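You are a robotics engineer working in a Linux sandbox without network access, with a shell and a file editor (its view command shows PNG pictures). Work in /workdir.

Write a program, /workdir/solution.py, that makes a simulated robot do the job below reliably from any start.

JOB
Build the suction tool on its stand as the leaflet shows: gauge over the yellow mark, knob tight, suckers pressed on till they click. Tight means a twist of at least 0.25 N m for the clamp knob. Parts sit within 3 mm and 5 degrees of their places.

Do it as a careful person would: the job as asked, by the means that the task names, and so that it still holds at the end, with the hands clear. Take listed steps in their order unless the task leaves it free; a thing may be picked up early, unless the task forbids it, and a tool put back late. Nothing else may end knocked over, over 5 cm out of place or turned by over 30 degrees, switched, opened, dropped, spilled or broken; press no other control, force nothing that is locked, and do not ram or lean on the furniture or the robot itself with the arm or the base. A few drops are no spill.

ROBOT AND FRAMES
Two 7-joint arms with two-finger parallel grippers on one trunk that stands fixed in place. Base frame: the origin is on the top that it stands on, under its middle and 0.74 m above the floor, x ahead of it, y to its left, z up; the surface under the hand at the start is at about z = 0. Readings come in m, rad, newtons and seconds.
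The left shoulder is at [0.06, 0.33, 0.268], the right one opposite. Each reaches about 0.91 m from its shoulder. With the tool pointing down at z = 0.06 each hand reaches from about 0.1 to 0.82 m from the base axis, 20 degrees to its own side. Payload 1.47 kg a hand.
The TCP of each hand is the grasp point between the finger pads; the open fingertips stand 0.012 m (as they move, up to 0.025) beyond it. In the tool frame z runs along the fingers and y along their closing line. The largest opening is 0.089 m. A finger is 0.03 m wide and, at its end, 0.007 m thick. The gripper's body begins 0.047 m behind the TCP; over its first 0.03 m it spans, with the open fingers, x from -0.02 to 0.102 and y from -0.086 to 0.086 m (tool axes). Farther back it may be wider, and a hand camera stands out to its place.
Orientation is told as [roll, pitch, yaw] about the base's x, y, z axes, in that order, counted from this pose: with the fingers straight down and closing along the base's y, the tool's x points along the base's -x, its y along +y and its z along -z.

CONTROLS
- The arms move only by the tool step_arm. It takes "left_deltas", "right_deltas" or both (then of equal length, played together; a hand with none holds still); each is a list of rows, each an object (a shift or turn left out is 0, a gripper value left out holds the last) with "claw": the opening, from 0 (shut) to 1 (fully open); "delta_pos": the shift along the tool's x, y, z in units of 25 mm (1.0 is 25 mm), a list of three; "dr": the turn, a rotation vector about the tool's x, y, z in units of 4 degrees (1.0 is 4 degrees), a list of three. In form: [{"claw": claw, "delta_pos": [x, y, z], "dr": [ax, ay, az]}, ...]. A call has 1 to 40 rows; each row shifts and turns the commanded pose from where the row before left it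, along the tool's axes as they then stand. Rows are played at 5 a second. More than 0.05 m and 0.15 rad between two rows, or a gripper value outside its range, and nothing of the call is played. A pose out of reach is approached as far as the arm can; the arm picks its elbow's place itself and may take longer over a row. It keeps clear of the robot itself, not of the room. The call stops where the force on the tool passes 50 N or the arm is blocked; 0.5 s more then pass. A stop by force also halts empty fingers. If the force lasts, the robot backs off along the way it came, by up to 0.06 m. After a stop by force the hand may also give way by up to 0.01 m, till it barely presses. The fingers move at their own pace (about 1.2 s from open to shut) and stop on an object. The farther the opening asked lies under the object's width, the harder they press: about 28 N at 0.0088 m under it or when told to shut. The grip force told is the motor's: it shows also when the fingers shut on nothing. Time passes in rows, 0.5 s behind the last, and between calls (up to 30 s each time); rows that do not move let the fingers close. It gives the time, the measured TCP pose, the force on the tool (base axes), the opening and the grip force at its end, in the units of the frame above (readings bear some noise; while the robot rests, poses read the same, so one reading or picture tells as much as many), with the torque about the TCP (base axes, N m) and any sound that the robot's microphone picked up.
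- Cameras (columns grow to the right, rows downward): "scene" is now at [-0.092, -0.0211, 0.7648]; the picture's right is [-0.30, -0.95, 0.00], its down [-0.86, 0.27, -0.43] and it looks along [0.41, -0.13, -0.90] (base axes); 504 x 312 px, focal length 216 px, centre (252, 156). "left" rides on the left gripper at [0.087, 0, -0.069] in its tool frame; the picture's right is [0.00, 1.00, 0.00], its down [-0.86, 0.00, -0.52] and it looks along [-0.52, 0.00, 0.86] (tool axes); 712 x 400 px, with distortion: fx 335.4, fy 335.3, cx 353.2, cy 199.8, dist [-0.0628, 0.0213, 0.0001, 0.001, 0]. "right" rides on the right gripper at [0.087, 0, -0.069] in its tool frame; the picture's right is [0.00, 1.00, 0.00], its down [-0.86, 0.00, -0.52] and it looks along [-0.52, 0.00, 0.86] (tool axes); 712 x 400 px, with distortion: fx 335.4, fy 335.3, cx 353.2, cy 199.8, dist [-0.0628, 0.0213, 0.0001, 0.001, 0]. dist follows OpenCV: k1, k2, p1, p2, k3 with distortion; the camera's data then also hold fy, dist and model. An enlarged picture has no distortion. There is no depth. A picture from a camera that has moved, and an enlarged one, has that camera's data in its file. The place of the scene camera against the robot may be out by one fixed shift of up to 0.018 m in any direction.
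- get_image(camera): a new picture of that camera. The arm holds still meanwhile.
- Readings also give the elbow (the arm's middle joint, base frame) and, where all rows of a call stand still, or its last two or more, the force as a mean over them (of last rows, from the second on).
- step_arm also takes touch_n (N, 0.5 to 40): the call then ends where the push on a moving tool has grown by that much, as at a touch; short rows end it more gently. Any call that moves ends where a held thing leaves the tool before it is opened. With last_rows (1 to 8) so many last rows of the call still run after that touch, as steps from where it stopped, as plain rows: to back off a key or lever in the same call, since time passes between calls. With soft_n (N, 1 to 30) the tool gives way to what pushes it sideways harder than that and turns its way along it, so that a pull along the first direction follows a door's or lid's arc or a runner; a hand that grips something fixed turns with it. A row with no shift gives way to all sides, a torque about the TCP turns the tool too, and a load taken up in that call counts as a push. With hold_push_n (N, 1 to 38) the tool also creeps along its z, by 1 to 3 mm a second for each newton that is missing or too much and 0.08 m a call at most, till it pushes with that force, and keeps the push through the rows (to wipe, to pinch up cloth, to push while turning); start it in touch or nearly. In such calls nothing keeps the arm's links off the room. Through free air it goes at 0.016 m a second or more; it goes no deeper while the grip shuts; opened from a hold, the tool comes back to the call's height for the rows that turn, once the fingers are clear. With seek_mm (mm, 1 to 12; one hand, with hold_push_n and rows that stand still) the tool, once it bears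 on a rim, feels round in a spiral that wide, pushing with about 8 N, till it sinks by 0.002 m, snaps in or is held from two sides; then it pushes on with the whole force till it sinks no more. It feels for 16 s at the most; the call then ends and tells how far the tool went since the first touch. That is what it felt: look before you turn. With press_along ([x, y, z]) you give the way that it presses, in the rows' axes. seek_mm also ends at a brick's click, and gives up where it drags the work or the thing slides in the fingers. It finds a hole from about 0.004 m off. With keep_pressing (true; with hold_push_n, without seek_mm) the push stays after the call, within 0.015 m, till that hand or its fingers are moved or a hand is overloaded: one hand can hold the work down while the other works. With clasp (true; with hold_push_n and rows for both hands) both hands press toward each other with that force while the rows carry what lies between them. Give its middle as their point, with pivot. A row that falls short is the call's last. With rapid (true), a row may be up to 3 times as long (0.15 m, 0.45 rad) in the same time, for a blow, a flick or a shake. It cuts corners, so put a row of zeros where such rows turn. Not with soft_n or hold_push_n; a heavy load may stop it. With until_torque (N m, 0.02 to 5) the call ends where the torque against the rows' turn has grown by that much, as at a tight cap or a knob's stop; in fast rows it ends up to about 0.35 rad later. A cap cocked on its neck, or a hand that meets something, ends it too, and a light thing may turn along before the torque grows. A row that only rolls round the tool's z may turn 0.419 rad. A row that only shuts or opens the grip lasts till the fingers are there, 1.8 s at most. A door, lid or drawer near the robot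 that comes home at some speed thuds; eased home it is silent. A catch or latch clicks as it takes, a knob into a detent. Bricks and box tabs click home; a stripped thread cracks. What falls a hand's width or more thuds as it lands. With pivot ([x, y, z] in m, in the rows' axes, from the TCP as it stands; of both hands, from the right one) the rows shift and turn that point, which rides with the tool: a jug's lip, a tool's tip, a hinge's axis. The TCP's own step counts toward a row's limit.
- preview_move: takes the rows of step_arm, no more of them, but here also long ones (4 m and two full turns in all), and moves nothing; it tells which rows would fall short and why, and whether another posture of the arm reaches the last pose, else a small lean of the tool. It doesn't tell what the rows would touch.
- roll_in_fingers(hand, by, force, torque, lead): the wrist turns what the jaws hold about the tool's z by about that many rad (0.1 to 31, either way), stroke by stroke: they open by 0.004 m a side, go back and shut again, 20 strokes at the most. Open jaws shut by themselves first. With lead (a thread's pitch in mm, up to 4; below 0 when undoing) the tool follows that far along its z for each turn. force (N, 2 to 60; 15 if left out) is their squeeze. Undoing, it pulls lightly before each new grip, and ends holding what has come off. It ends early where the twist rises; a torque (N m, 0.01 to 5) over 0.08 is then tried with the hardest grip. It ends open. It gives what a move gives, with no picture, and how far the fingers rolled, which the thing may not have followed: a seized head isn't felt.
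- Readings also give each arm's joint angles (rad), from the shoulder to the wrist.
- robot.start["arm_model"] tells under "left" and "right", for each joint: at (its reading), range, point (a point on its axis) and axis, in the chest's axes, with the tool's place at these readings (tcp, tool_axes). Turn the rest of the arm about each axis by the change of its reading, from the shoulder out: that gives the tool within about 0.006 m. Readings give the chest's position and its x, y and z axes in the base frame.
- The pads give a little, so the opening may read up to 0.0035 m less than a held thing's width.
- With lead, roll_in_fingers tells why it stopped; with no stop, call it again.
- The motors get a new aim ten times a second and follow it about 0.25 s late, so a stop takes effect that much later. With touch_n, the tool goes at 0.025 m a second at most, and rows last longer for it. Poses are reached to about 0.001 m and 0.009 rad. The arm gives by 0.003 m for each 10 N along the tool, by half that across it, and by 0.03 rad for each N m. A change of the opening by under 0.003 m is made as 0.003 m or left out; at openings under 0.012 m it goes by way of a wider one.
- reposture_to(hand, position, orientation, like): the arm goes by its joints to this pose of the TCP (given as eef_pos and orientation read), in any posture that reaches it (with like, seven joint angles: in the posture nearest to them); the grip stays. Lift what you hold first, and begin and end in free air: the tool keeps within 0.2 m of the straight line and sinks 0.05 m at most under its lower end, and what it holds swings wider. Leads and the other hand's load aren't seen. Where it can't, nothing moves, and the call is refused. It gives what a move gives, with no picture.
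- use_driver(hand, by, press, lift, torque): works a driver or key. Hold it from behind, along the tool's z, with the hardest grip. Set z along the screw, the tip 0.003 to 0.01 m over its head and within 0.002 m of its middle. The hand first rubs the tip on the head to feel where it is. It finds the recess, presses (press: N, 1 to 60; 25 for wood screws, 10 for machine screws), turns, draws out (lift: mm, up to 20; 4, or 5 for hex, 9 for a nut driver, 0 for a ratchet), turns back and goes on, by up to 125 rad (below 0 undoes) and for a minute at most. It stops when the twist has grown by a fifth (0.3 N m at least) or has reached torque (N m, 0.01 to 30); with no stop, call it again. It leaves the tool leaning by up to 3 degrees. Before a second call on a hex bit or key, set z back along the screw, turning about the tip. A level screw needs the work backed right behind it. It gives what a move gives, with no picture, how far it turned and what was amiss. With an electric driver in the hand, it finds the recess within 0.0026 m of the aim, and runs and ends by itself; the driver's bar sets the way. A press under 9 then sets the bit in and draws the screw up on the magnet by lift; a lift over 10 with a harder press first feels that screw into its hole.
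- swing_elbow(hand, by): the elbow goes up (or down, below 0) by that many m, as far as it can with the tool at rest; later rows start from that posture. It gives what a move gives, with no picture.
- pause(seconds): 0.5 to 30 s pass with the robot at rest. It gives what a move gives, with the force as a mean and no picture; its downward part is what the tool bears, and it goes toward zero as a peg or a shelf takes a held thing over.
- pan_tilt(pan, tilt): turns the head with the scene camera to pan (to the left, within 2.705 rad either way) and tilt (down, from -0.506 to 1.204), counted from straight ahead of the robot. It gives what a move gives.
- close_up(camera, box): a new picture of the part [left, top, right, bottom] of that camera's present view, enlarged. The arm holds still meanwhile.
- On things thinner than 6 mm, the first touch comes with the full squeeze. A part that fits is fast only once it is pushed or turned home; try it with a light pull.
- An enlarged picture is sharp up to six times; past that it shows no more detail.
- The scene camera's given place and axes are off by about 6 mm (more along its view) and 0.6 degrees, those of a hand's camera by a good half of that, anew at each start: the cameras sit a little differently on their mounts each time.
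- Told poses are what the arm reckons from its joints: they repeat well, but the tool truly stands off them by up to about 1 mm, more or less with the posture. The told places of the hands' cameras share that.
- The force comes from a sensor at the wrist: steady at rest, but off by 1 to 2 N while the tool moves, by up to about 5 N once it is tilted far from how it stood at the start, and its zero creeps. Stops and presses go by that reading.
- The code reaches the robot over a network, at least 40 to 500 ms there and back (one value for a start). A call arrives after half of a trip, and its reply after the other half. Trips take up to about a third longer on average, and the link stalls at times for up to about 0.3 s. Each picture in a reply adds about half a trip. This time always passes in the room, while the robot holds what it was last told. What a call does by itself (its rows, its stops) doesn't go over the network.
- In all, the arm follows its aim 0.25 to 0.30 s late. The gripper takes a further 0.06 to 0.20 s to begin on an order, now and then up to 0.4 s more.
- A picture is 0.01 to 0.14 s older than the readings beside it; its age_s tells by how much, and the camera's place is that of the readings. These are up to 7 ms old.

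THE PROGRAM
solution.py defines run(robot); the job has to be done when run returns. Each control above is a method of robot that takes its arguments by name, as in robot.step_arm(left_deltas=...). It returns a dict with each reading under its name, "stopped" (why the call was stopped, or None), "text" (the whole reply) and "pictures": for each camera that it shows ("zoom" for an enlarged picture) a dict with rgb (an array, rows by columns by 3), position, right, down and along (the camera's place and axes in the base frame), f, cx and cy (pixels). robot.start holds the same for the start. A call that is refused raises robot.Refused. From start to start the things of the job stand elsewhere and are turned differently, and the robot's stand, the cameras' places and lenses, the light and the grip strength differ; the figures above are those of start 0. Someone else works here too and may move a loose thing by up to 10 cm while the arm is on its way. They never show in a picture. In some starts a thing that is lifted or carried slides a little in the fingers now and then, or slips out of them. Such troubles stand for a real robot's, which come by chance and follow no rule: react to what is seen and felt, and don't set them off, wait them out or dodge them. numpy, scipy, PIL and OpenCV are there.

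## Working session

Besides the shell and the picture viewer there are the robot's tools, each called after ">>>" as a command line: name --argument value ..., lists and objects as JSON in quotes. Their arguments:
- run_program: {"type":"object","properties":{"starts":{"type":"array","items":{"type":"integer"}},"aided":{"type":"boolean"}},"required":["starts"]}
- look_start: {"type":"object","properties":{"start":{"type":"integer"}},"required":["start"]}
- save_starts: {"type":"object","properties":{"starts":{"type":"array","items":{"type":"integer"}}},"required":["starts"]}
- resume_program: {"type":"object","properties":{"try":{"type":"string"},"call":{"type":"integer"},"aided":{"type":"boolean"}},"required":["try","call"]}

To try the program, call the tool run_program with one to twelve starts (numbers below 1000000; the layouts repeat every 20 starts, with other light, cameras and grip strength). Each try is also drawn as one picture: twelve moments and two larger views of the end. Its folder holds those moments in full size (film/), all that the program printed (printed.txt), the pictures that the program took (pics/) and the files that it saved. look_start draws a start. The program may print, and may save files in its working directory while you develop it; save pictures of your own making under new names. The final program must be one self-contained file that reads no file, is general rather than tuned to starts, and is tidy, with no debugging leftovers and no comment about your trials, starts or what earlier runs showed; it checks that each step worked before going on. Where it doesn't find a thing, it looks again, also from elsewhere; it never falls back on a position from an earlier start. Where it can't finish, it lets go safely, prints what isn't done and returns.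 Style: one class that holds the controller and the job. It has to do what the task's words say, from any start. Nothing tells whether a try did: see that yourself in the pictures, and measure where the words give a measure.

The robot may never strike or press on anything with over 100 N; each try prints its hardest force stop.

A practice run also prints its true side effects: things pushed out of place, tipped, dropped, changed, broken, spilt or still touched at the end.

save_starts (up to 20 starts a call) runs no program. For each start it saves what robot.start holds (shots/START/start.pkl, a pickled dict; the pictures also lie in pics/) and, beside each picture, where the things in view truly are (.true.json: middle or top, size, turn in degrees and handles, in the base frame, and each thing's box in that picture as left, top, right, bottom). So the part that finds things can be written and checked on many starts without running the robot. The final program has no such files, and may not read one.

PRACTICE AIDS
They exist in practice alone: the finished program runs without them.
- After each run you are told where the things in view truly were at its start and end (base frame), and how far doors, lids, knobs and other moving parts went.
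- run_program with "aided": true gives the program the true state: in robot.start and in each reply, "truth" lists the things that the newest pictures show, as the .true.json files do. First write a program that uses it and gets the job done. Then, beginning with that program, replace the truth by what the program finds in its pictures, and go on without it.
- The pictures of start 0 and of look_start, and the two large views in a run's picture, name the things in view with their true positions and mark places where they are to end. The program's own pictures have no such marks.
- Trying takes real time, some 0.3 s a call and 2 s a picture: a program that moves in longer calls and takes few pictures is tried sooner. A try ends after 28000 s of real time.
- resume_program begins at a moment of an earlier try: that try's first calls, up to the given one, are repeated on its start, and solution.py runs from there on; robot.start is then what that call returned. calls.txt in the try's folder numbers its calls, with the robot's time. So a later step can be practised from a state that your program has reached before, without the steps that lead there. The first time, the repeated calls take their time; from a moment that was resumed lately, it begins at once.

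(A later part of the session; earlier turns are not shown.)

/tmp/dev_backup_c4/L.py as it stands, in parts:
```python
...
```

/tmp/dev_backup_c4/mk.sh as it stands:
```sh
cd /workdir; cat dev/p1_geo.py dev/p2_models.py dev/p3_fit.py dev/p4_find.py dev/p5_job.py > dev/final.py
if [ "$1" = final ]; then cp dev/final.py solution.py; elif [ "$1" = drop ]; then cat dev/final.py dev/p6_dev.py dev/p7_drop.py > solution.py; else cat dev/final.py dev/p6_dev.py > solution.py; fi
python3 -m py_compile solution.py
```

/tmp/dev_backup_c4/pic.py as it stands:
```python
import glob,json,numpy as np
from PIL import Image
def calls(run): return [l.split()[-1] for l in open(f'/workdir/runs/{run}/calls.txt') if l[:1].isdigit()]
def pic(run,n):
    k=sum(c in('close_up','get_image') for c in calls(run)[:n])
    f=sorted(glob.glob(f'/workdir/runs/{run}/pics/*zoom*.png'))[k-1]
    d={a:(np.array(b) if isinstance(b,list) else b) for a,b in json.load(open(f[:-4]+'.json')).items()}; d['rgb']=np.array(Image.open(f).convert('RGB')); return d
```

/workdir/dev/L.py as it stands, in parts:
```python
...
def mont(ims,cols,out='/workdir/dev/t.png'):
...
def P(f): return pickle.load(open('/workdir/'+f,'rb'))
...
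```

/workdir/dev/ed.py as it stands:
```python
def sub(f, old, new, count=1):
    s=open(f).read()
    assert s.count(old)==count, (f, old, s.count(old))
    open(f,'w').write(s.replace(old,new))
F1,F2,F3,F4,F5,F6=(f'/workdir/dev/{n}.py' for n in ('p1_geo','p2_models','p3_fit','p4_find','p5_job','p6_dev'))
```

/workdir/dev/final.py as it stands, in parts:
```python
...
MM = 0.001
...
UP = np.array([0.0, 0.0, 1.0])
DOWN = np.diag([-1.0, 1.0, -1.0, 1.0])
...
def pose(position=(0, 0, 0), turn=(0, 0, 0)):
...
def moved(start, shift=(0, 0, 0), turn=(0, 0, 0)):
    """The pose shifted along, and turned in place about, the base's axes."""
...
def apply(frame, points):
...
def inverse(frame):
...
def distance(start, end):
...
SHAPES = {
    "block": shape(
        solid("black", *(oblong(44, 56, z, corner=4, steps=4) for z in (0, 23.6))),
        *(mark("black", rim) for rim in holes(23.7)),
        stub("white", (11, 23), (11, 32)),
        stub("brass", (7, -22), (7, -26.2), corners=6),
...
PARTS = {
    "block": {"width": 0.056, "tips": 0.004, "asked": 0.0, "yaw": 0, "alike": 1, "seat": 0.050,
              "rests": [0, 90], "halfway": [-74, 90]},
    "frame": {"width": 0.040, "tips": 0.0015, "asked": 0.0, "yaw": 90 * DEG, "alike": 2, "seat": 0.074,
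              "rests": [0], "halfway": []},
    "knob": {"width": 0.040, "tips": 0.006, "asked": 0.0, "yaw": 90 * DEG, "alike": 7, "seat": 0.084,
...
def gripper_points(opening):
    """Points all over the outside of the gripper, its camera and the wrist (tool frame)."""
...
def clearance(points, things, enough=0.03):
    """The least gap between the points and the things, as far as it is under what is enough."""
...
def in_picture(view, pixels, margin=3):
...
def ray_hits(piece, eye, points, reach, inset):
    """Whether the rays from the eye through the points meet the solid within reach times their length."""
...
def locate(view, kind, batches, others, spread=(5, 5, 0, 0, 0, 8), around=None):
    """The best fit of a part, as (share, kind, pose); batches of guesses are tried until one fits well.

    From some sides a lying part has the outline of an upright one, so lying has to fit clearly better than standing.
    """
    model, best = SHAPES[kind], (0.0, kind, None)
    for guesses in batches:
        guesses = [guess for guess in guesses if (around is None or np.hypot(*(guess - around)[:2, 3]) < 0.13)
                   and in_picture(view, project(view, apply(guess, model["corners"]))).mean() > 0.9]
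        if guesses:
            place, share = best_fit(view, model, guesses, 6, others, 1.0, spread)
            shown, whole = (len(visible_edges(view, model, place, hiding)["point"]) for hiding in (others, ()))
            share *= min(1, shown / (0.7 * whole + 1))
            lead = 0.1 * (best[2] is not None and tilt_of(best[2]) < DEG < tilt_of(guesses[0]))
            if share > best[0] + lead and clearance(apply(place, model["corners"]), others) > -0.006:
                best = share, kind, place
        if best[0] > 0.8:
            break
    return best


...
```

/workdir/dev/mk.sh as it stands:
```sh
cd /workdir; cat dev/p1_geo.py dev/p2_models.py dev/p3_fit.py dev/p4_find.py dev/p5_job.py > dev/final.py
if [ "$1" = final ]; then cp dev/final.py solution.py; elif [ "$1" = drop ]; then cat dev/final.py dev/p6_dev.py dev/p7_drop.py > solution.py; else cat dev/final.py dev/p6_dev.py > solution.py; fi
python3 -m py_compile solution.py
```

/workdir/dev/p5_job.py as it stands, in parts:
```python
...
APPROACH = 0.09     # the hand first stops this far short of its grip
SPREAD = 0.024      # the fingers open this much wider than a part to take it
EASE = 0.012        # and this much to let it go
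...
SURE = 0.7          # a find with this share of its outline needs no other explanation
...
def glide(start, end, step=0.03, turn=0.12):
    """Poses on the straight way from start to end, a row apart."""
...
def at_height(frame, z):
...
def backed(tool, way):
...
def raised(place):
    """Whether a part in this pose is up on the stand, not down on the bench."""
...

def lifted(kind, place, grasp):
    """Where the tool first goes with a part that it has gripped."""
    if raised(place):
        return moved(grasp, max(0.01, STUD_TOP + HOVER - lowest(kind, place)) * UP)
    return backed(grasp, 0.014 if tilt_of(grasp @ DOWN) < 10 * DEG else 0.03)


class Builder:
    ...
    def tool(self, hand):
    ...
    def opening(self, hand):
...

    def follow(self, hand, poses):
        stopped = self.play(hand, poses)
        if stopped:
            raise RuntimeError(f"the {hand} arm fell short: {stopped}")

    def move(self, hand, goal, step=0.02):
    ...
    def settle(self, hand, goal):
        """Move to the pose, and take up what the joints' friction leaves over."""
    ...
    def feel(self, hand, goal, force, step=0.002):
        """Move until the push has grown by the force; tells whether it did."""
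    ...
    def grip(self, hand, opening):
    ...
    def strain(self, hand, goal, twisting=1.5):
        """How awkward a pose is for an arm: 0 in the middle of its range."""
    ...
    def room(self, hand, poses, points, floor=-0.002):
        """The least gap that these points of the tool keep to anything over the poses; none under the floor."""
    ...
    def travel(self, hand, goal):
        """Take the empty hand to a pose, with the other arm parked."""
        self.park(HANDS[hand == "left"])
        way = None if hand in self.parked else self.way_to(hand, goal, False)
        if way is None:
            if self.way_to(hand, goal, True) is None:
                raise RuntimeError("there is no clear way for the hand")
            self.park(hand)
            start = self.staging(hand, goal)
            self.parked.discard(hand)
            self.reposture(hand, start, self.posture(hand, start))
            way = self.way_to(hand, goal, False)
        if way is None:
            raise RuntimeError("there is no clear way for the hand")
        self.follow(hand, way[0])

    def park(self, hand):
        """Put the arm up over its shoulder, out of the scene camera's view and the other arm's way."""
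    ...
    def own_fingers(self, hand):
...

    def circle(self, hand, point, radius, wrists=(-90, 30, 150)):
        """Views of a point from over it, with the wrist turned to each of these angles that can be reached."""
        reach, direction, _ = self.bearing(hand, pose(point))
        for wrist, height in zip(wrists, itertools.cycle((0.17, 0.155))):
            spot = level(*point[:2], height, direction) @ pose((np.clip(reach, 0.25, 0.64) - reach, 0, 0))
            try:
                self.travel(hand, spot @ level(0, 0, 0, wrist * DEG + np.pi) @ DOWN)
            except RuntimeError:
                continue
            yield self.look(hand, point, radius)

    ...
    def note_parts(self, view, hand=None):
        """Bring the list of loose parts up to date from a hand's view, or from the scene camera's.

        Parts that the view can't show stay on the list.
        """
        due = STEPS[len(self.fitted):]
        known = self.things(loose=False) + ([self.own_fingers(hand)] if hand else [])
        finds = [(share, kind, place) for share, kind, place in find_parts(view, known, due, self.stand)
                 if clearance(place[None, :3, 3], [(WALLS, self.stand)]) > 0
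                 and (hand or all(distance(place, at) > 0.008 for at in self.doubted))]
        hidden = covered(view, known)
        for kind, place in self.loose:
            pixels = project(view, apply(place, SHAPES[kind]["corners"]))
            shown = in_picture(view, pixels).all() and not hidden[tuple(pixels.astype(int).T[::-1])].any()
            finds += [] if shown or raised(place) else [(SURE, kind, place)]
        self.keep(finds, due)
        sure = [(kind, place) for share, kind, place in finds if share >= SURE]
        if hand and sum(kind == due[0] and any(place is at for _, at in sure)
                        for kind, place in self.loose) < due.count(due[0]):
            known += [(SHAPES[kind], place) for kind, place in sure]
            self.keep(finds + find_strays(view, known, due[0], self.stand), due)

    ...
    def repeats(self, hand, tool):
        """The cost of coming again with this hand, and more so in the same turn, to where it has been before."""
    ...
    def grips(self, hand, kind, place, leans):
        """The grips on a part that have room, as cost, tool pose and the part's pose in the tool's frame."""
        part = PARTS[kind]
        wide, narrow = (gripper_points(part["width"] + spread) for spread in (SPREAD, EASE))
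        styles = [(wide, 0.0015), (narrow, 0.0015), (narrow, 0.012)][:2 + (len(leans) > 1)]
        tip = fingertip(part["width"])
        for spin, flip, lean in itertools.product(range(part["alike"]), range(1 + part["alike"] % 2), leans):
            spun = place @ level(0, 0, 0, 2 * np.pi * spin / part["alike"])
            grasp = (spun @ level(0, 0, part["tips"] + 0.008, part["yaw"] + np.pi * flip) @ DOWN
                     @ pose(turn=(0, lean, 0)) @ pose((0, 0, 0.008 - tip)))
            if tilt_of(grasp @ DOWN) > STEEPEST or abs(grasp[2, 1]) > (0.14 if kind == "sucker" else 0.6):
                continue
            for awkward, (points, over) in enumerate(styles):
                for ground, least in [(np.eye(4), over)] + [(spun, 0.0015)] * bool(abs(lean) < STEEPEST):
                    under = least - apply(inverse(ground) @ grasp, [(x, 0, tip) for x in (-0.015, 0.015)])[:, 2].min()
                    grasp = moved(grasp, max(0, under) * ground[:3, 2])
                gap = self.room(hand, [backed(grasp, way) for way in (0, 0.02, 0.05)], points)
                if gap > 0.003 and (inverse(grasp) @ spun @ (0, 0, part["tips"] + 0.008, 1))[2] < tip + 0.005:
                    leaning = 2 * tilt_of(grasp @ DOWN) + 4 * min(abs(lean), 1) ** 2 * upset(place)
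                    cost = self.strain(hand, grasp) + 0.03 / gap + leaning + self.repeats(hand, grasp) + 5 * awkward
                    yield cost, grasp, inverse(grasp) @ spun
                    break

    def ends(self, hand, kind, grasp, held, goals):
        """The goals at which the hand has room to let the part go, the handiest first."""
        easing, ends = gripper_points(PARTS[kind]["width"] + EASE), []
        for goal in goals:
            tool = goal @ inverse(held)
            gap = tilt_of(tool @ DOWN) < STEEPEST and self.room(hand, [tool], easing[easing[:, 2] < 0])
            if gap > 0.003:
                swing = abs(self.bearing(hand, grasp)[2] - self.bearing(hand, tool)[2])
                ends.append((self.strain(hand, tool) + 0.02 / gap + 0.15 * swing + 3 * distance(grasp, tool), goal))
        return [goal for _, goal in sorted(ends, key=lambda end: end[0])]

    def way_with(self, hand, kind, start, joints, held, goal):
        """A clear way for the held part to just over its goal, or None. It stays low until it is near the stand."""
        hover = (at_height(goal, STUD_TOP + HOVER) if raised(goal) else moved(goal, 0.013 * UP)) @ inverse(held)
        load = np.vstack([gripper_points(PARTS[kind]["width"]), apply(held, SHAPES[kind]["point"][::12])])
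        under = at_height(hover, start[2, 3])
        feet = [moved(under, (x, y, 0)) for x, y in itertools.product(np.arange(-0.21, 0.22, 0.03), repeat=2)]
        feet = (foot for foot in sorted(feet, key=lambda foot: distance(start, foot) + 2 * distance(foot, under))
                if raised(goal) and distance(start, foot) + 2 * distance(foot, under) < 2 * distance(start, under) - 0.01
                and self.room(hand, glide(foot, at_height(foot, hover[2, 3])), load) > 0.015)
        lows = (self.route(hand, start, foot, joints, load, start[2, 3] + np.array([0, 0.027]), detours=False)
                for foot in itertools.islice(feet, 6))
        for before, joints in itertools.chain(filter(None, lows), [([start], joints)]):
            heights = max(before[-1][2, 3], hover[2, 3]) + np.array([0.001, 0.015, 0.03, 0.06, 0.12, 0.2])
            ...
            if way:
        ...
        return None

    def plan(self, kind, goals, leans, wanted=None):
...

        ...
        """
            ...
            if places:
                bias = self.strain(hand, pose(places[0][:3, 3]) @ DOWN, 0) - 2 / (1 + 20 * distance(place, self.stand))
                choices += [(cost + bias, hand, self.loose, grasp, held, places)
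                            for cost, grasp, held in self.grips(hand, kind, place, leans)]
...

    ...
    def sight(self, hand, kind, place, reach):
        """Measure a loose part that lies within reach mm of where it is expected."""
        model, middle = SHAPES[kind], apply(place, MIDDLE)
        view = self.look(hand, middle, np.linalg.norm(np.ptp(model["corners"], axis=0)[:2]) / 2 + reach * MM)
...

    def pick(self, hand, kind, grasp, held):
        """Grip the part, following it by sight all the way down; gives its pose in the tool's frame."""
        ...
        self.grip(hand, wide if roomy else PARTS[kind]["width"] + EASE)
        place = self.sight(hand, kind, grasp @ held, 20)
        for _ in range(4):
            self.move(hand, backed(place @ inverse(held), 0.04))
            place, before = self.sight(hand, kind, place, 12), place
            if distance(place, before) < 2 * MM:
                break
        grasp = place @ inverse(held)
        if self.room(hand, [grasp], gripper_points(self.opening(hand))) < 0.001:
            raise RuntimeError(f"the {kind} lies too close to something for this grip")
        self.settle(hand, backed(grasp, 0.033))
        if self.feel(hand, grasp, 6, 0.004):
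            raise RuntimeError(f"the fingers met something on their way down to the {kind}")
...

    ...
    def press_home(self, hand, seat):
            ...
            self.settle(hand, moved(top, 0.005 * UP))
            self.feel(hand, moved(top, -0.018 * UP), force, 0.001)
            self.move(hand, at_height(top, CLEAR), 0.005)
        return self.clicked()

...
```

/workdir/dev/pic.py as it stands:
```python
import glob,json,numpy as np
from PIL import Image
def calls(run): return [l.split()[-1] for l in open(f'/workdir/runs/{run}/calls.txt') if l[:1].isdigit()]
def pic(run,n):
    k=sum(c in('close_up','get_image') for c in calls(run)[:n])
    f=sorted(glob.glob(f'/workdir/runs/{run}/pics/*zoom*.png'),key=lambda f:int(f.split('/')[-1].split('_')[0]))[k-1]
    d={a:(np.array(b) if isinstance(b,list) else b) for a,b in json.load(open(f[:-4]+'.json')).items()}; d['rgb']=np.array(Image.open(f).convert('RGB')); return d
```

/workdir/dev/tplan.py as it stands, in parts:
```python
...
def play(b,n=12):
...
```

View /workdir/runs/030_start46/film.png

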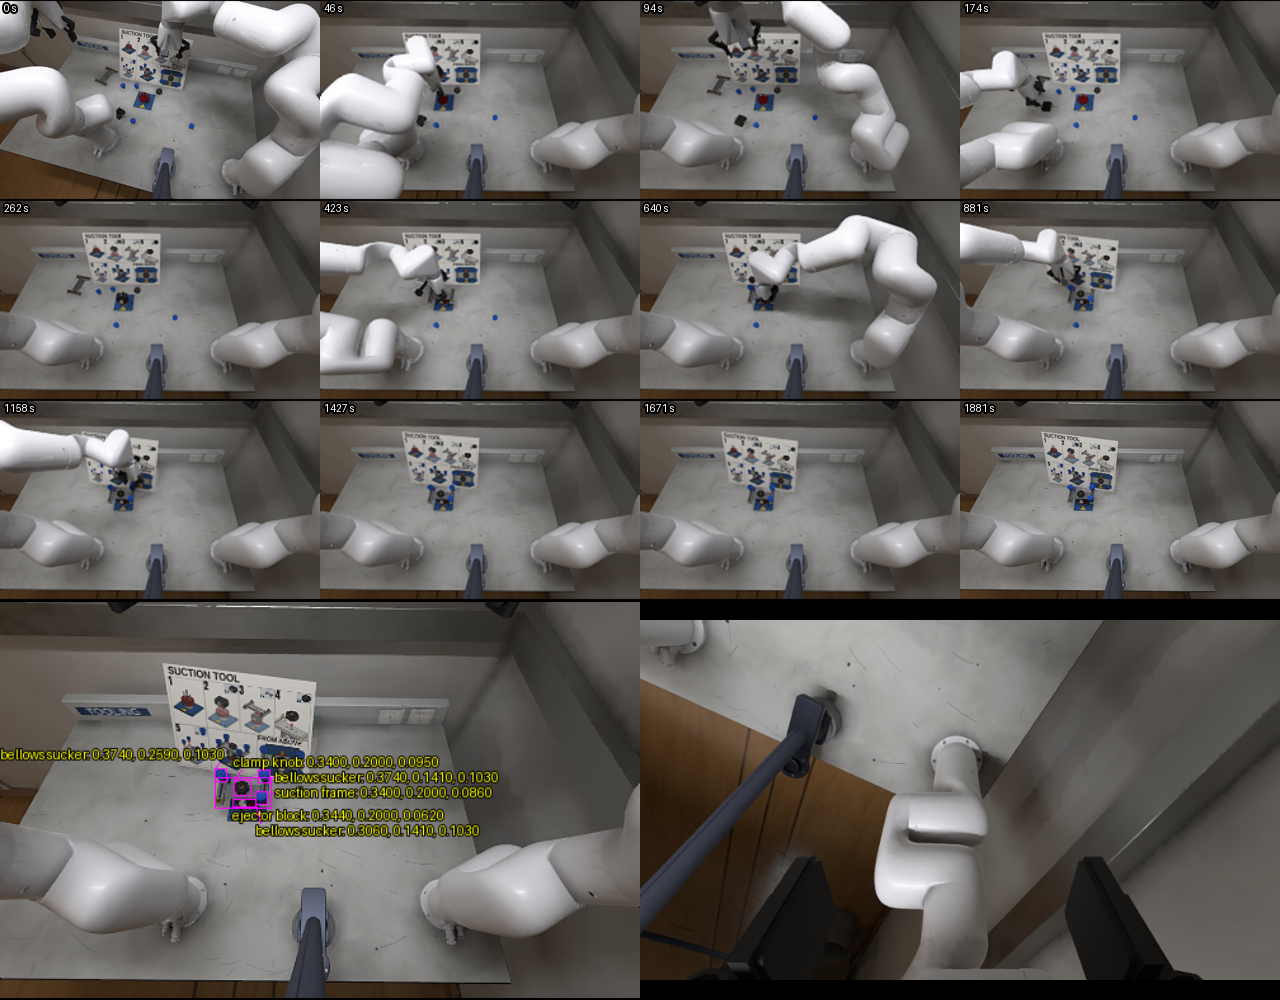

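```bash
cd /workdir && sed -n 377,408p runs/030_start46/log.txt | cut -c1-260; sed -n 632,644p runs/030_start46/log.txt | cut -c1-300; cat > /tmp/t.py <<'EOF'
exec(open('/workdir/dev/L.py').read()); exec(open('/workdir/dev/pic.py').read())
R=P('runs/030_start46/rec.pkl')
print([(r['n'],r['where']) for r in R if 280<r['n']<330])
ims=[pic('030_start46',n)['rgb'] for n in (288,292,300,315)]
mont(ims,2)
EOF
python3 /tmp/t.py
```

```text
<< next_move (left,[422.4 275.7 34.7 -180.0 0.0 -165.0],[-0.0 0.0 34.7 180.0 0.0 180.0],([374.1 140.6 88.0 0.0 0.0 149.7]))  cpu 3.2
>> pick (left,sucker)
   #285 repo l t=692.0 n=0  [305.4 195.7 339.3 0.1 -0.1 -5.2] F=[-0.5, -0.4, -0.4] T=[0.06, -0.1, 0.01] w=0.089/0.0 q3,7=-0.005,-2.726 
   #286 step l t=697.0 n=21  [421.6 276.0 125.2 -0.1 0.4 15.1] F=[-0.4, -0.4, -0.1] T=[0.06, -0.08, 0.01] w=0.089/0.0 q3,7=-0.227,-2.688 
   #287 step l t=698.8 n=3  [421.6 276.0 125.2 -0.1 0.3 15.1] F=[-0.3, -0.4, -0.2] T=[0.06, -0.06, 0.01] w=0.0541/0.2 q3,7=-0.227,-2.688 
      fit sucker pic288 [422.4 275.7 0.0 0.0 0.0 15.0] d=[0.0, 0.0, 0.0] share 0.00
      fit sucker pic288 [422.4 275.7 0.0 0.0 0.0 15.0] d=[0.0, 0.0, 0.0] share 0.00
!! sight the sucker is not where it was seen
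!! pick the sucker is not where it was seen
!! work_on the sucker is not where it was seen
>> let_go ()
   #289 step l t=700.7 n=3  [421.5 276.0 125.2 -0.1 0.3 15.1] F=[-0.3, -0.3, -0.2] T=[0.05, -0.06, 0.01] w=0.0688/0.0 q3,7=-0.227,-2.688 
   #290 step l t=702.6 n=6  [422.0 276.1 175.2 -0.1 0.3 15.1] F=[-0.2, -0.1, -0.5] T=[0.0, -0.05, 0.01] w=0.0688/0.0 q3,7=-0.215,-2.674 
   #291 step l t=704.2 n=3  [422.0 276.1 175.1 -0.1 0.3 15.1] F=[-0.3, -0.1, -0.4] T=[0.02, -0.06, 0.01] w=0.089/0.1 q3,7=-0.215,-2.674 
<< let_go   cpu 0.0
>> work_on (sucker)
<< note_parts  pic292 left su(429,280,17) su(192,221,0) cpu 2.8
   #293 step l t=711.6 n=19  [304.9 195.7 339.3 0.1 -0.2 -5.0] F=[-0.2, -0.1, -0.3] T=[0.02, -0.05, 0.0] w=0.089/0.0 q3,7=-0.003,-2.723 
   #294 repo l t=715.5 n=0  [249.0 226.5 630.1 0.1 0.4 151.3] F=[-0.5, -0.3, -0.2] T=[0.04, -0.09, 0.01] w=0.089/0.1 q3,7=0.026,-0.014 
   #295 step l t=716.7 n=3  [249.1 226.5 629.9 0.1 0.4 151.3] F=[-0.3, -0.2, -0.2] T=[0.02, -0.07, 0.01] w=0.089/0.1 q3,7=0.026,-0.014 
   #296 preview every row is in reach
<< next_move (left,[428.8 287.3 30.1 -169.7 -39.6 -127.6],[-15.1 0.0 27.1 -180.0 55.4 -180.0],([340.1 409.9 0.0 0.0 0.0 120.0]))  cpu 1.4
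>> pick (left,sucker)
   #297 repo l t=721.5 n=0  [306.0 196.1 340.1 0.2 0.0 28.8] F=[-0.3, -0.1, -0.2] T=[0.01, -0.07, 0.01] w=0.089/0.1 q3,7=-0.009,-2.133 
   #298 step l t=727.5 n=27  [450.6 340.7 97.4 -10.7 39.7 52.1] F=[0.0, -0.4, -0.5] T=[-0.01, 0.01, 0.0] w=0.089/0.0 q3,7=-0.634,-2.93 
   #299 step l t=729.4 n=3  [450.7 340.8 97.6 -10.7 39.6 52.1] F=[0.0, -0.4, -0.3] T=[0.01, -0.01, 0.0] w=0.0541/0.1 q3,7=-0.634,-2.929 
      fit sucker pic300 [422.7 275.9 0.4 -0.7 -0.2 33.7] d=[-6.7, 0.2, 0.5] share 0.79
<< sight [422.7 275.9 0.4 -0.7 -0.2 33.7] ERR [-0.4, 0.0, -0.1] tilt 0.7 true tilt 0 cpu 0.3
   #301 step l t=731.7 n=7  [454.9 325.6 75.6 -6.3 43.7 42.8] F=[-4.4, -1.8, 3.0] T=[0.27, -0.37, 0.21] w=0.0541/0.1 q3,7=-0.539,-2.988 stopped in row 7 (left hand): the force on the tool passed its limit at 69 N (the readings stops so far: 1, the hardest at 6
!! pick the left arm fell short: stopped in row 7 (left hand): the force on the tool passed its limit at 69 N (the readings are from after the stop); the commanded pose is now the measured one
!! work_on the left arm fell short: stopped in row 7 (left hand): the force on the tool passed its limit at 69 N (the readings are from after the stop); the commanded pose is now the measured one
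>> let_go ()
   #458 step r t=1110.8 n=2  [372.4 140.6 147.0 0.2 0.0 -15.3] F=[-0.2, -0.4, 0.7] T=[0.08, -0.05, -0.01] w=0.0/22.9 q3,7=0.223,-1.822  stops so far: 1, the hardest at 69 N
   #459 step r t=1111.8 n=1  [373.3 141.6 146.7 0.2 0.0 -15.3] F=[0.6, -0.7, 0.9] T=[0.12, 0.08, 0.0] w=0.0/22.7 q3,7=0.223,-1.822  stops so far: 1, the hardest at 69 N
   #460 step r t=1112.6 n=1  [372.2 141.5 147.0 -0.3 -0.2 -15.3] F=[0.3, -0.2, 0.6] T=[0.04, 0.04, 0.0] w=0.0/22.7 q3,7=0.222,-1.815  stops so far: 1, the hardest at 69 N
   #461 step r t=1118.3 n=24 {'touch_n': 33} [373.3 142.3 142.4 -0.1 0.2 -15.4] F=[0.1, -1.5, 2.5] T=[0.06, 0.03, -0.01] w=0.0/22.4 q3,7=0.229,-1.817 stopped in row 24 (right hand): the force on the tool changed by as much as was asked; the stops so far: 1, the hardest at 69 N
   #462 step r t=1119.7 n=4  [372.3 139.2 159.2 0.0 0.1 -15.3] F=[-0.2, -0.3, 0.4] T=[0.05, -0.02, -0.01] w=0.0/22.5 q3,7=0.236,-1.824  stops so far: 1, the hardest at 69 N
   #463 step r t=1121.0 n=3  [372.4 139.3 159.0 0.0 0.1 -15.4] F=[-0.2, -0.3, 0.6] T=[0.06, -0.03, -0.01] w=0.0/22.5 q3,7=0.236,-1.824  stops so far: 1, the hardest at 69 N
   #464 step r t=1122.0 n=2  [372.6 141.6 147.2 0.0 0.2 -15.4] F=[0.5, -0.1, 0.7] T=[0.02, 0.07, -0.01] w=0.0/22.6 q3,7=0.234,-1.819  stops so far: 1, the hardest at 69 N
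   #465 step r t=1122.8 n=1  [373.4 141.2 147.4 0.2 -0.2 -15.0] F=[-0.3, -0.1, 0.4] T=[0.04, -0.02, -0.01] w=0.0/23.0 q3,7=0.234,-1.82  stops so far: 1, the hardest at 69 N
   #466 step r t=1123.6 n=1  [373.3 141.5 146.6 0.1 -0.1 -15.2] F=[0.1, -0.4, 0.7] T=[0.07, 0.02, -0.01] w=0.0/22.1 q3,7=0.234,-1.82  stops so far: 1, the hardest at 69 N
   #467 step r t=1128.9 n=23 {'touch_n': 40} [373.3 143.8 142.3 0.6 -0.3 -15.1] F=[-6.7, -9.2, 29.6] T=[-0.24, 0.23, -0.03] w=0.0/22.7 q3,7=0.237,-1.813  stops so far: 1, the hardest at 69 N
!! press_home the right arm fell short: out of reach
!! work_on the right arm fell short: out of reach
>> let_go ()
[(288, 'sight'), (288, 'sight'), (300, 'sight'), (323, 'sight'), (323, 'sight')]
```

View /workdir/dev/t.png

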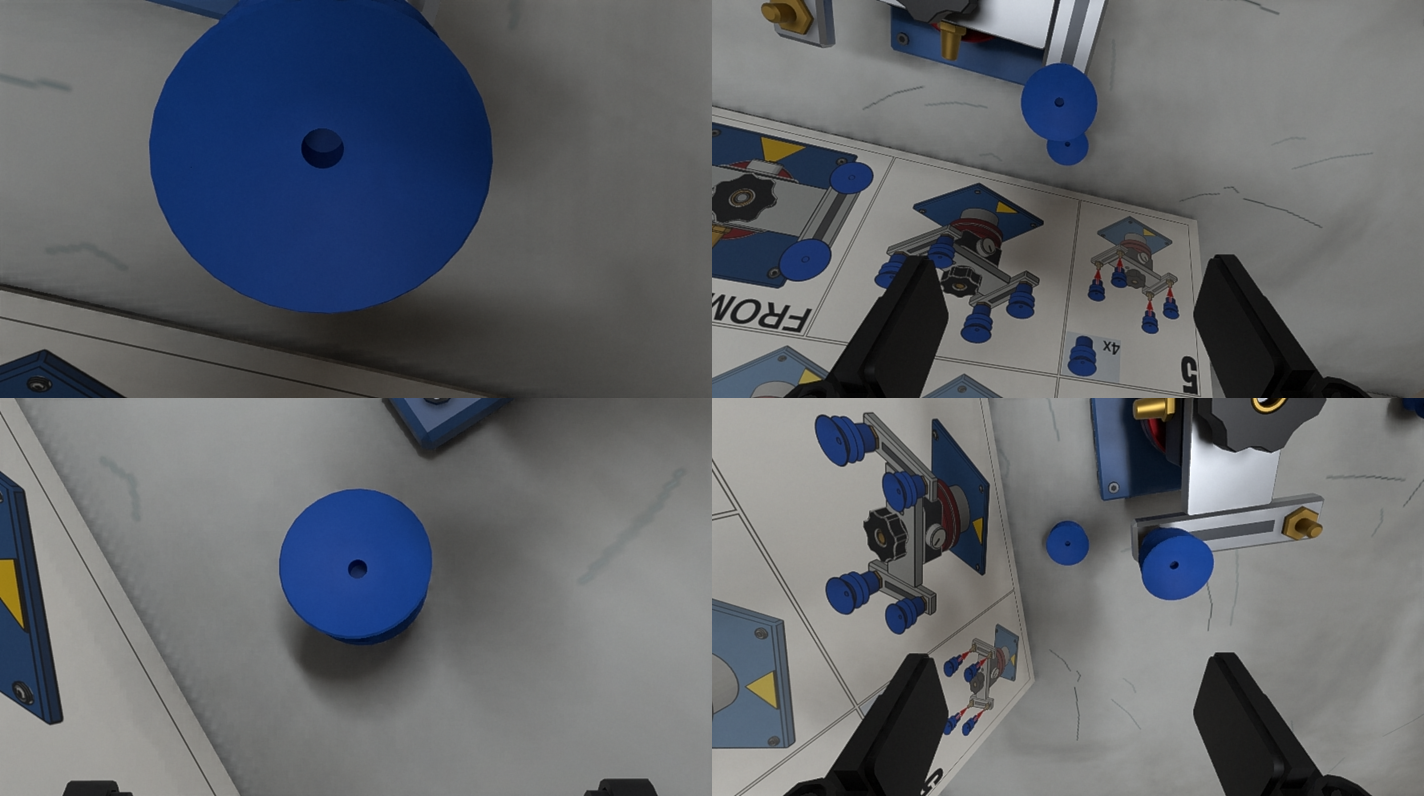

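```bash
cd /workdir && grep -nE "note_parts|^!! work|next_move|heard|preview.*short|passed its" runs/030_start41/log.txt | sed -n '16,44p' | cut -c1-200; grep -h "preview" runs/030_*/log.txt | grep -v "every row" | cut -c1-200 | sed 's/#[0-9]*//' | sort | uniq -c | sort -rn | head -20; grep -c REFUSED runs/030_*/log.txt | grep -v ":0"
```

```text
320:<< next_move (right,[489.1 -138.0 34.7 180.0 0.0 0.0],[0.0 0.0 34.7 -180.0 0.0 -180.0],([412.8 -95.8 88.0 0.0 0.0 -149.9]))  cpu 0.7
374:   #282 step r t=710.4 n=23 {'touch_n': 40} [413.2 -94.6 141.1 0.0 -0.1 -150.0] F=[-13.8, -8.8, 35.8] T=[-0.29, 0.52, -0.01] w=0.0/22.0 q3,7=0.18,0.059  heard: snap
376:!! work_on the right arm fell short: out of reach
383:<< note_parts  pic286 right su(412,-95,0) su(514,-247,0) su(209,-183,0) cpu 0.4
388:<< next_move (right,[514.2 -247.5 34.7 180.0 0.0 15.4],[0.0 -0.0 34.7 180.0 0.0 180.0],([364.8 -144.0 88.0 0.0 0.0 -149.9]))  cpu 0.8
431:   #318 step r t=779.3 n=24 {'touch_n': 24} [364.9 -143.0 141.4 -0.1 -0.1 -149.7] F=[-0.9, -0.7, 1.9] T=[0.06, -0.08, 0.01] w=0.0/22.1 q3,7=0.061,0.003 stopped in row 16 (right hand): the force on
442:<< note_parts  pic329 None su(208,-184,0) su(482,-109,0) cpu 4.0
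444:<< next_move (left,[207.8 -184.3 34.7 180.0 0.0 -60.0],[0.0 0.0 34.7 180.0 0.0 180.0],([412.8 -95.8 88.0 0.0 0.0 -164.9]))  cpu 1.1
484:!! work_on the sucker doesn't sit properly in the fingers
491:<< note_parts  pic355 left su(197,-176,0) su(482,-109,0) cpu 0.1
496:<< next_move (right,[482.5 -109.1 34.7 180.0 0.0 0.0],[-0.0 0.0 34.7 -180.0 0.0 -180.0],([412.8 -95.8 88.0 0.0 0.0 -164.9]))  cpu 0.6
505:!! work_on the sucker is not where it was seen
512:<< note_parts  pic367 right su(411,-95,0) su(165,-184,72) cpu 12.8
517:<< next_move (right,[189.1 -177.5 30.4 -180.0 -30.0 -164.7],[11.1 0.0 31.6 180.0 -41.5 180.0],([346.2 -374.7 0.0 0.0 0.0 -75.1]))  cpu 3.6
525:!! work_on the sucker is not where it was seen
535:<< note_parts  pic386 None su(195,-177,0) cpu 3.3
538:<< note_parts  pic389 right su(413,-95,1) su(196,-176,0) cpu 0.2
543:<< next_move (right,[412.6 -95.7 123.1 -179.2 -0.8 13.0],[0.0 0.0 34.7 -180.0 0.0 -180.0],([412.8 -95.8 88.0 0.0 0.0 -164.9]))  cpu 0.4
600:<< note_parts  pic442 None su(195,-177,0) cpu 2.1
602:<< next_move (left,[194.7 -177.3 34.7 180.0 0.0 -74.9],[-0.0 0.0 34.7 -180.0 0.0 -180.0],([329.2 -12.5 88.0 0.0 0.0 60.1]))  cpu 0.7
651:   #477 step l t=1092.4 n=24 {'touch_n': 33} [328.2 -13.1 141.7 0.1 0.0 59.9] F=[0.3, 0.2, 0.6] T=[-0.05, 0.0, 0.0] w=0.0/23.2 q3,7=0.494,-1.187 stopped in row 23 (left hand): the force on the too
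```

```bash
cd /workdir && python3 dev/st.py 030_start4[02-57-9] 030_start5 | tr -d '\n' | sed 's/030_/\n/g; s/  */ /g' | cut -c1-700; python3 dev/lg.py 030_start41 "sit properly" -9
```

```text
start40 l-bl | t105 S74 t74~ r-fr | t99 l-kn | t122 R19 R15 R2! l-su 0218/15.5 | t132 S124 t124 P143 <snap> P142 r-su 0221/15.1 | t130 S124 t124 <snap> P142 r-su 0221/15.7 DOWN l-su 0221/15.9 | t131 S124 t124 P142 <snap> P142 r-su 0218/15.2 DOWN r-su 0218/15.4 | t124 P143 <snap> P142
start42 l-bl | t76 r-fr | t106 S100 t100 r-kn | t122 R18 R16 R2! r-su 022/14.9 | t126 P142 <snap> P141 l-su 0224/14.4 | t132 S124 t124 P143 <snap> P142 r-su 0224/14.4 | t130 S124 t124 P142 <snap> P141 r-su 0224/14.5 DOWN r-su 0224/14.6 | t131 S124 t124 P142 <snap> P141
start43 r-bl DOWN r-bl !!the block is not where it was seen r-bl | t76 r-fr | t105 S99 t99 r-kn | t122 R19 R15 R2! r-su 0217/15.7 !!the part is not between the fingers r-su 0217/15.2 | t131 S124 t124 P142 <snap> P142 r-su 0217/15.5 | t124 <snap> P142 r-su 022/15.3 | t130 S124 t124 P143 <snap> P142 r-su 022/15.9 DOWN r-su 022/15.8 | t124 P143 <snap> P142
start44 r-bl | t76 l-fr !!the frame is not where it was seen r-fr | t99 r-kn | t121 R17 R15 R4! r-su 0221/15.6 | t131 S124 t124 P143 P143 <snap> P142 l-su 0221/15.7 | t131 S124 t123 <snap> P142 r-su 0221/15.5 | t130 S124 t124 P143 <snap> P142 r-su 0221/15.6 | t124 P143 P143 <snap> P142
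start45 l-bl | t78 l-fr | t104 S99 t99 r-kn DOWN r-kn !!the knob is not where it was seen r-kn | t122 R18 R15 R3! r-su 0211/15.6 | t131 S123 t124 P143 <snap> P142 l-su 0211/15.3 | t130 S124 t124 P143 <snap> P141 r-su 0211/15.4 | t131 S125 t125 P143 <snap> P142 l-su 0211/15.6 !!the part is not between the fingers l-su 0216/15.2 DOWN r-su 0211/15.7 DOWN l-su 0211/15.7 DOWN l-su 0211/15.4 | t131 S125 t125 P142 <snap> P141
start47 r-bl | t80 r-fr | t105 r-kn | t123 R19 R15 R2! r-su 0216/16.2 | t130 S124 t124 P143 <snap> P142 r-su 0212/17.6 | t130 S124 t124 <snap> P142 l-su 0212/17.1 | t124 P143 <snap> P142 r-su 0216/17.2 DOWN r-su 0216/15.8 | t129 S124 t124 <snap> P142
start48 r-bl | t108 S77 t77 l-fr | t102 r-kn | t122 R18 R15 R3! r-su 022/15.7 | t131 S124 t124 P143 P143 <snap> P141 l-su 022/15.8 | t131 S124 t124 P143 <snap> P141 r-su 0217/16.0 !!the part is not between the fingers <thud> r-su 0213/15.1 DOWN r-su 022/15.8 DOWN r-su 022/15.9 DOWN r-su 0217/15.6 DOWN r-su 022/15.3 | t131 S125 t125 P142 <snap> P141 r-su 022/15.5 !!the part is not between the fingers l-su 022/15.3 DOWN r-su 0217/16.0 | t130 S124 t124 P143 <snap> P142
start49 l-bl !!the block is not where it was seen l-bl | t76~ r-fr | t99 l-kn | t121 R19 R15 R2! r-su 0212/14.8 | t131 S124 t124 <snap> P142 r-su 0212/14.8 | t131 S124 t124 <snap> P142 r-su 0212/14.9 | t130 S123 t123 P143 <snap> P142 r-su 0212/15.1 DOWN r-su 0212/15.9 | t130 S124 t124 P143 <snap> P142
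start50 r-bl | t98 S89 t89 r-fr | t105 S98 t98 r-kn | t122 R18 R15 R3! r-su 0216/14.7 | t131 S124 t124 P143 <snap> P142 r-su 0216/13.5 | t132 S124 t124 P143 <snap> P142 r-su 0216/13.3 | t132 S126 t126 P143 <snap> P142 r-su 0213/14.8 DOWN r-su 0216/13.5 | t132 S125 t125 <snap> P142
start51 l-bl DOWN l-bl !!the block is not where it was seen r-bl | t76 r-fr | t99 r-kn | t121 R16 R15 R4! r-su 022/12.5 | t132 S125 t125 P142 <snap> P142 r-su 022/13.7 | t130 S123 t124 P143 <snap> P142 r-su 0216/13.1 | t130 S124 t124 P143 <snap> P142 r-su 022/13.6 | t129 S123 t123 <snap> P142
<< lift True
>> carry (left,sucker)
<< carry [412.8 -95.8 88.0 0.0 0.0 -164.9]
>> insert (left,sucker)
fit squashed pic347 [413.8 -98.6 109.5 0.1 1.0 -164.7] d=[-0.8,-1.1,-1.4] share 0.13
fit squashed pic347 [418.5 -95.6 98.5 0.4 -8.5 -164.8] d=[-2.0,-0.2,-4.5] share 0.29
!! in_hand the sucker doesn't sit properly in the fingers
```

```bash
cd /workdir && python3 - <<'EOF'
exec(open('/workdir/dev/ed.py').read())
sub(F4,'''    From some sides a lying part has the outline of an upright one, so lying has to fit clearly better than standing.
    """''','''    From some sides a lying part has the outline of an upright one, so lying has to fit clearly better than standing.
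    A part that is looked for around the stand has to be near enough to something to rest on it.
    """''')
sub(F4,'''            if share > best[0] + lead and clearance(apply(place, model["corners"]), others) > -0.006:
''','''            borne = around is None or clearance(apply(place, model["point"]), others) < 0.008
            if share > best[0] + lead and borne and clearance(apply(place, model["corners"]), others) > -0.006:
''')
sub(F5,'''    def follow(self, hand, poses):
        stopped = self.play(hand, poses)
        if stopped:
            raise RuntimeError(f"the {hand} arm fell short: {stopped}")
''','''    def follow(self, hand, poses, points=None):
        """Pass through the poses; slowly and by feel where these points of the tool come close to something."""
        for close, stretch in itertools.groupby(
                poses, lambda frame: points is not None and self.room(hand, [frame], points) < 0.007):
            stopped = self.play(hand, list(stretch), **({"touch_n": 12} if close else {}))
            if stopped:
                raise RuntimeError(f"the {hand} arm fell short: {stopped}")
''')
sub(F5,'''        self.follow(hand, way[0])

    def park(''','''        self.follow(hand, way[0], gripper_points(0.0887))

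    def park(''')
sub(F5,'''        known = self.things(loose=False) + ([self.own_fingers(hand)] if hand else [])
''','''        perched = [(SHAPES[kind], place) for kind, place in self.loose if raised(place)]
        known = self.things(loose=False) + ([self.own_fingers(hand)] if hand else perched)
''')
sub(F5,'''            shown = in_picture(view, pixels).all() and not hidden[tuple(pixels.astype(int).T[::-1])].any()
            finds += [] if shown or raised(place) else [(SURE, kind, place)]
''','''            shown = in_picture(view, pixels).all() and (
                hand if raised(place) else not hidden[tuple(pixels.astype(int).T[::-1])].any())
            finds += [] if shown else [(SURE, kind, place)]
''')
sub(F5,'''        Parts that the view can't show stay on the list.
''','''        Parts that the view can't show stay on the list. Only a hand's camera can make out those up on the stand.
''')
sub(F5,'''    def circle(self, hand, point''','''    def screened(self, hand, tool, kind, place):
        """Whether other things would hide much of a part from the hand's camera, with the tool in this pose."""
        rays = np.vstack([(tool @ self.mounts[hand])[:3, 3], apply(place, SHAPES[kind]["corners"])])
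        things = [(model, apply(inverse(at), rays)) for model, at in self.things()]
        hits = [ray_hits(piece, ends[0], ends[1:], 0.85, 0.0) for model, ends in things for piece in model["solids"]]
        return np.any(hits, axis=0).mean() > 0.5

    def circle(self, hand, point''')
sub(F5,'''                    cost = self.strain(hand, grasp) + 0.03 / gap + leaning + self.repeats(hand, grasp) + 5 * awkward
                    yield cost, grasp, inverse(grasp) @ spun
''','''                    blind = sum(self.screened(hand, backed(grasp, way), kind, place) for way in (APPROACH, NEAR))
                    cost = self.strain(hand, grasp) + 0.03 / gap + leaning + self.repeats(hand, grasp)
                    yield cost + 2 * blind + 5 * awkward, grasp, inverse(grasp) @ spun
''')
sub(F5,'''SPREAD = 0.024 ''','''NEAR = 0.04         # and then this far
SPREAD = 0.024 ''')
sub(F5,'''                ends.append((self.strain(hand, tool) + 0.02 / gap + 0.15 * swing + 3 * distance(grasp, tool), goal))
''','''                hemmed_in = sum(np.hypot(*(goal - place)[:2, 3]) < 0.09 for _, place in self.loose)
                cost = self.strain(hand, tool) + 0.02 / gap + 0.15 * swing + 3 * distance(grasp, tool)
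                ends.append((cost + 1.5 * hemmed_in, goal))
''')
sub(F5,'''                bias = self.strain(hand, pose(places[0][:3, 3]) @ DOWN, 0) - 2 / (1 + 20 * distance(place, self.stand))
''','''                urgency = 5 * raised(place) + 2 / (1 + 20 * distance(place, self.stand))
                bias = self.strain(hand, pose(places[0][:3, 3]) @ DOWN, 0) - urgency
''')
sub(F5,'''        """Measure a loose part that lies within reach mm of where it is expected."""
''','''        """Measure a loose part that lies within reach mm of where it is expected, unless it is screened from here."""
        if self.screened(hand, self.tool(hand), kind, place):
            return place
''')
sub(F5,'''        place = self.sight(hand, kind, grasp @ held, 20)
        for _ in range(4):
            self.move(hand, backed(place @ inverse(held), 0.04))
            place, before = self.sight(hand, kind, place, 12), place
            if distance(place, before) < 2 * MM:
                break
        grasp = place @ inverse(held)
        if self.room(hand, [grasp], gripper_points(self.opening(hand))) < 0.001:
            raise RuntimeError(f"the {kind} lies too close to something for this grip")
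        self.settle(hand, backed(grasp, 0.033))
''','''        place = self.sight(hand, kind, grasp @ held, 20)
        for _ in range(4):
            self.close_in(hand, kind, place, held, NEAR)
            place, before = self.sight(hand, kind, place, 12), place
            if distance(place, before) < 2 * MM:
                break
        grasp = place @ inverse(held)
        self.close_in(hand, kind, place, held, 0.033)
        self.settle(hand, backed(grasp, 0.033))
''')
sub(F5,'''    def pick(self, hand, kind, grasp, held):''','''    def close_in(self, hand, kind, place, held, short):
        """Move to this far short of the grip on a part, if its pose as now measured leaves room for that grip."""
        grasp, points = place @ inverse(held), gripper_points(self.opening(hand))
        way = glide(self.tool(hand), backed(grasp, short), 0.015, 0.08)
        if self.room(hand, way + glide(way[-1], grasp, 0.015), points) < 0.001:
            self.loose.append((kind, place))
            raise RuntimeError(f"the {kind} lies too close to something for this grip")
        self.follow(hand, way, points)

    def pick(self, hand, kind, grasp, held):''')
sub(F5,'''                self.follow(hand, way[0])
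                return goal''','''                self.follow(hand, way[0], loaded(kind, held))
                return goal''')
sub(F5,'''        load = np.vstack([gripper_points(PARTS[kind]["width"]), apply(held, SHAPES[kind]["point"][::12])])
        under = at_height(hover, start[2, 3])
''','''        load, under = loaded(kind, held), at_height(hover, start[2, 3])
''')
sub(F5,'''def lifted(kind, place, grasp):''','''def loaded(kind, held):
    """Points all over the gripper and the part that it holds (tool frame)."""
    return np.vstack([gripper_points(PARTS[kind]["width"]), apply(held, SHAPES[kind]["point"][::12])])


def lifted(kind, place, grasp):''')
sub(F5,'''            self.feel(hand, moved(top, -0.018 * UP), force, 0.001)
''','''            self.play(hand, glide(self.tool(hand), moved(top, -0.03 * UP), 0.001), touch_n=force)
''')
EOF
sh dev/mk.sh; (python3 dev/tplan.py 0 1 2 3 4 5 6 7 8 9 > /tmp/a.txt 2>&1 & python3 dev/tplan.py 10 11 12 13 14 15 16 17 18 19 > /tmp/b.txt 2>&1; wait; cat /tmp/a.txt /tmp/b.txt | sed -E 's/ low[0-9]+ z[0-9]+//g')
```

```text
0 bl L31|fr L50|kl L37|sl L41|sr L19|MOVE r lean28>28 L14|sl L31|MOVE r lean28>28 L18|sr L51 42
1 br L33|fr L51|kr L34|sl L22|sr L28|sr L39|sl L38 13
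2 bl L38|fr L40|kr L44|sr L19|sl L24|sr L20|MOVE r lean42>42 L13|sr L39 19
3 MOVE r lean28>28 L22|br L39|fr L44|kr L26|sr L41|sr L38|sr L54|MOVE r lean42>42 L11|sr L33 32
4 br L38|fl L37|kr L25|sr L32|sl L33|sr L46|sr L51 25
5 bl L45|fl L41|MOVE r lean28>28 L24|kr L44|sr L31|sl L38|sr L25|MOVE l lean14>14 L49|sr L40 28
6 MOVE l lean42>42 L20|bl L48|fl L56|kl L24|sl L33|sl L44|sl L19|MOVE l lean42>42 L18|sl L41 64
7 br L50|fr L54|kr L28|sr L33|sr L21|sl L41|sr L16 8
8 br L43|fl L46|kr L37|sr L34|sl L34|sr L20|MOVE r lean28>28 L18|sr L32 13
9 bl L31|fr L52|kl L39|sr L34|sr L48|sr L44|MOVE r lean42>42 L13|sr L31 11
10 br L26|fr L42|kr L37|sr L44|sr L59|sr L42|MOVE r lean28>28 L12|sr L31 16
11 MOVE l lean55>55 ?|bl L40|fr L34|kr L26|sr L32|sr L21|sr L59|sr L46 27
12 bl L35|fr L51|kr L38|sr L36|sr L49|sr L56|sr L18 19
13 bl L31|fr L47|kr L57|sr L39|sr L22|sr L20|MOVE r lean42>42 L13|sr L31 28
14 bl L36|fl L40|kr L36|sr L29|sr L34|sr L57|sl L20 15
15 br L32|fr L57|MOVE r lean28>28 L27|kr L29|sl L32|sr L29|sr L18|sl L19 34
16 bl L34|fl L40|kr L37|sr L45|sr L20|sr L19|sl L20 14
17 br L26|fl L41|MOVE r lean28>28 L15|kr L32|sr L30|sr L34|sr L47|sr L61 19
18 MOVE r lean28>28 L15|br L38|fr L51|kr L26|sr L33|sr L35|sr L58|sr L38 22
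19 br L32|fr L36|kr L56|sr L30|sr L36|sr L61|sl L33 25
```

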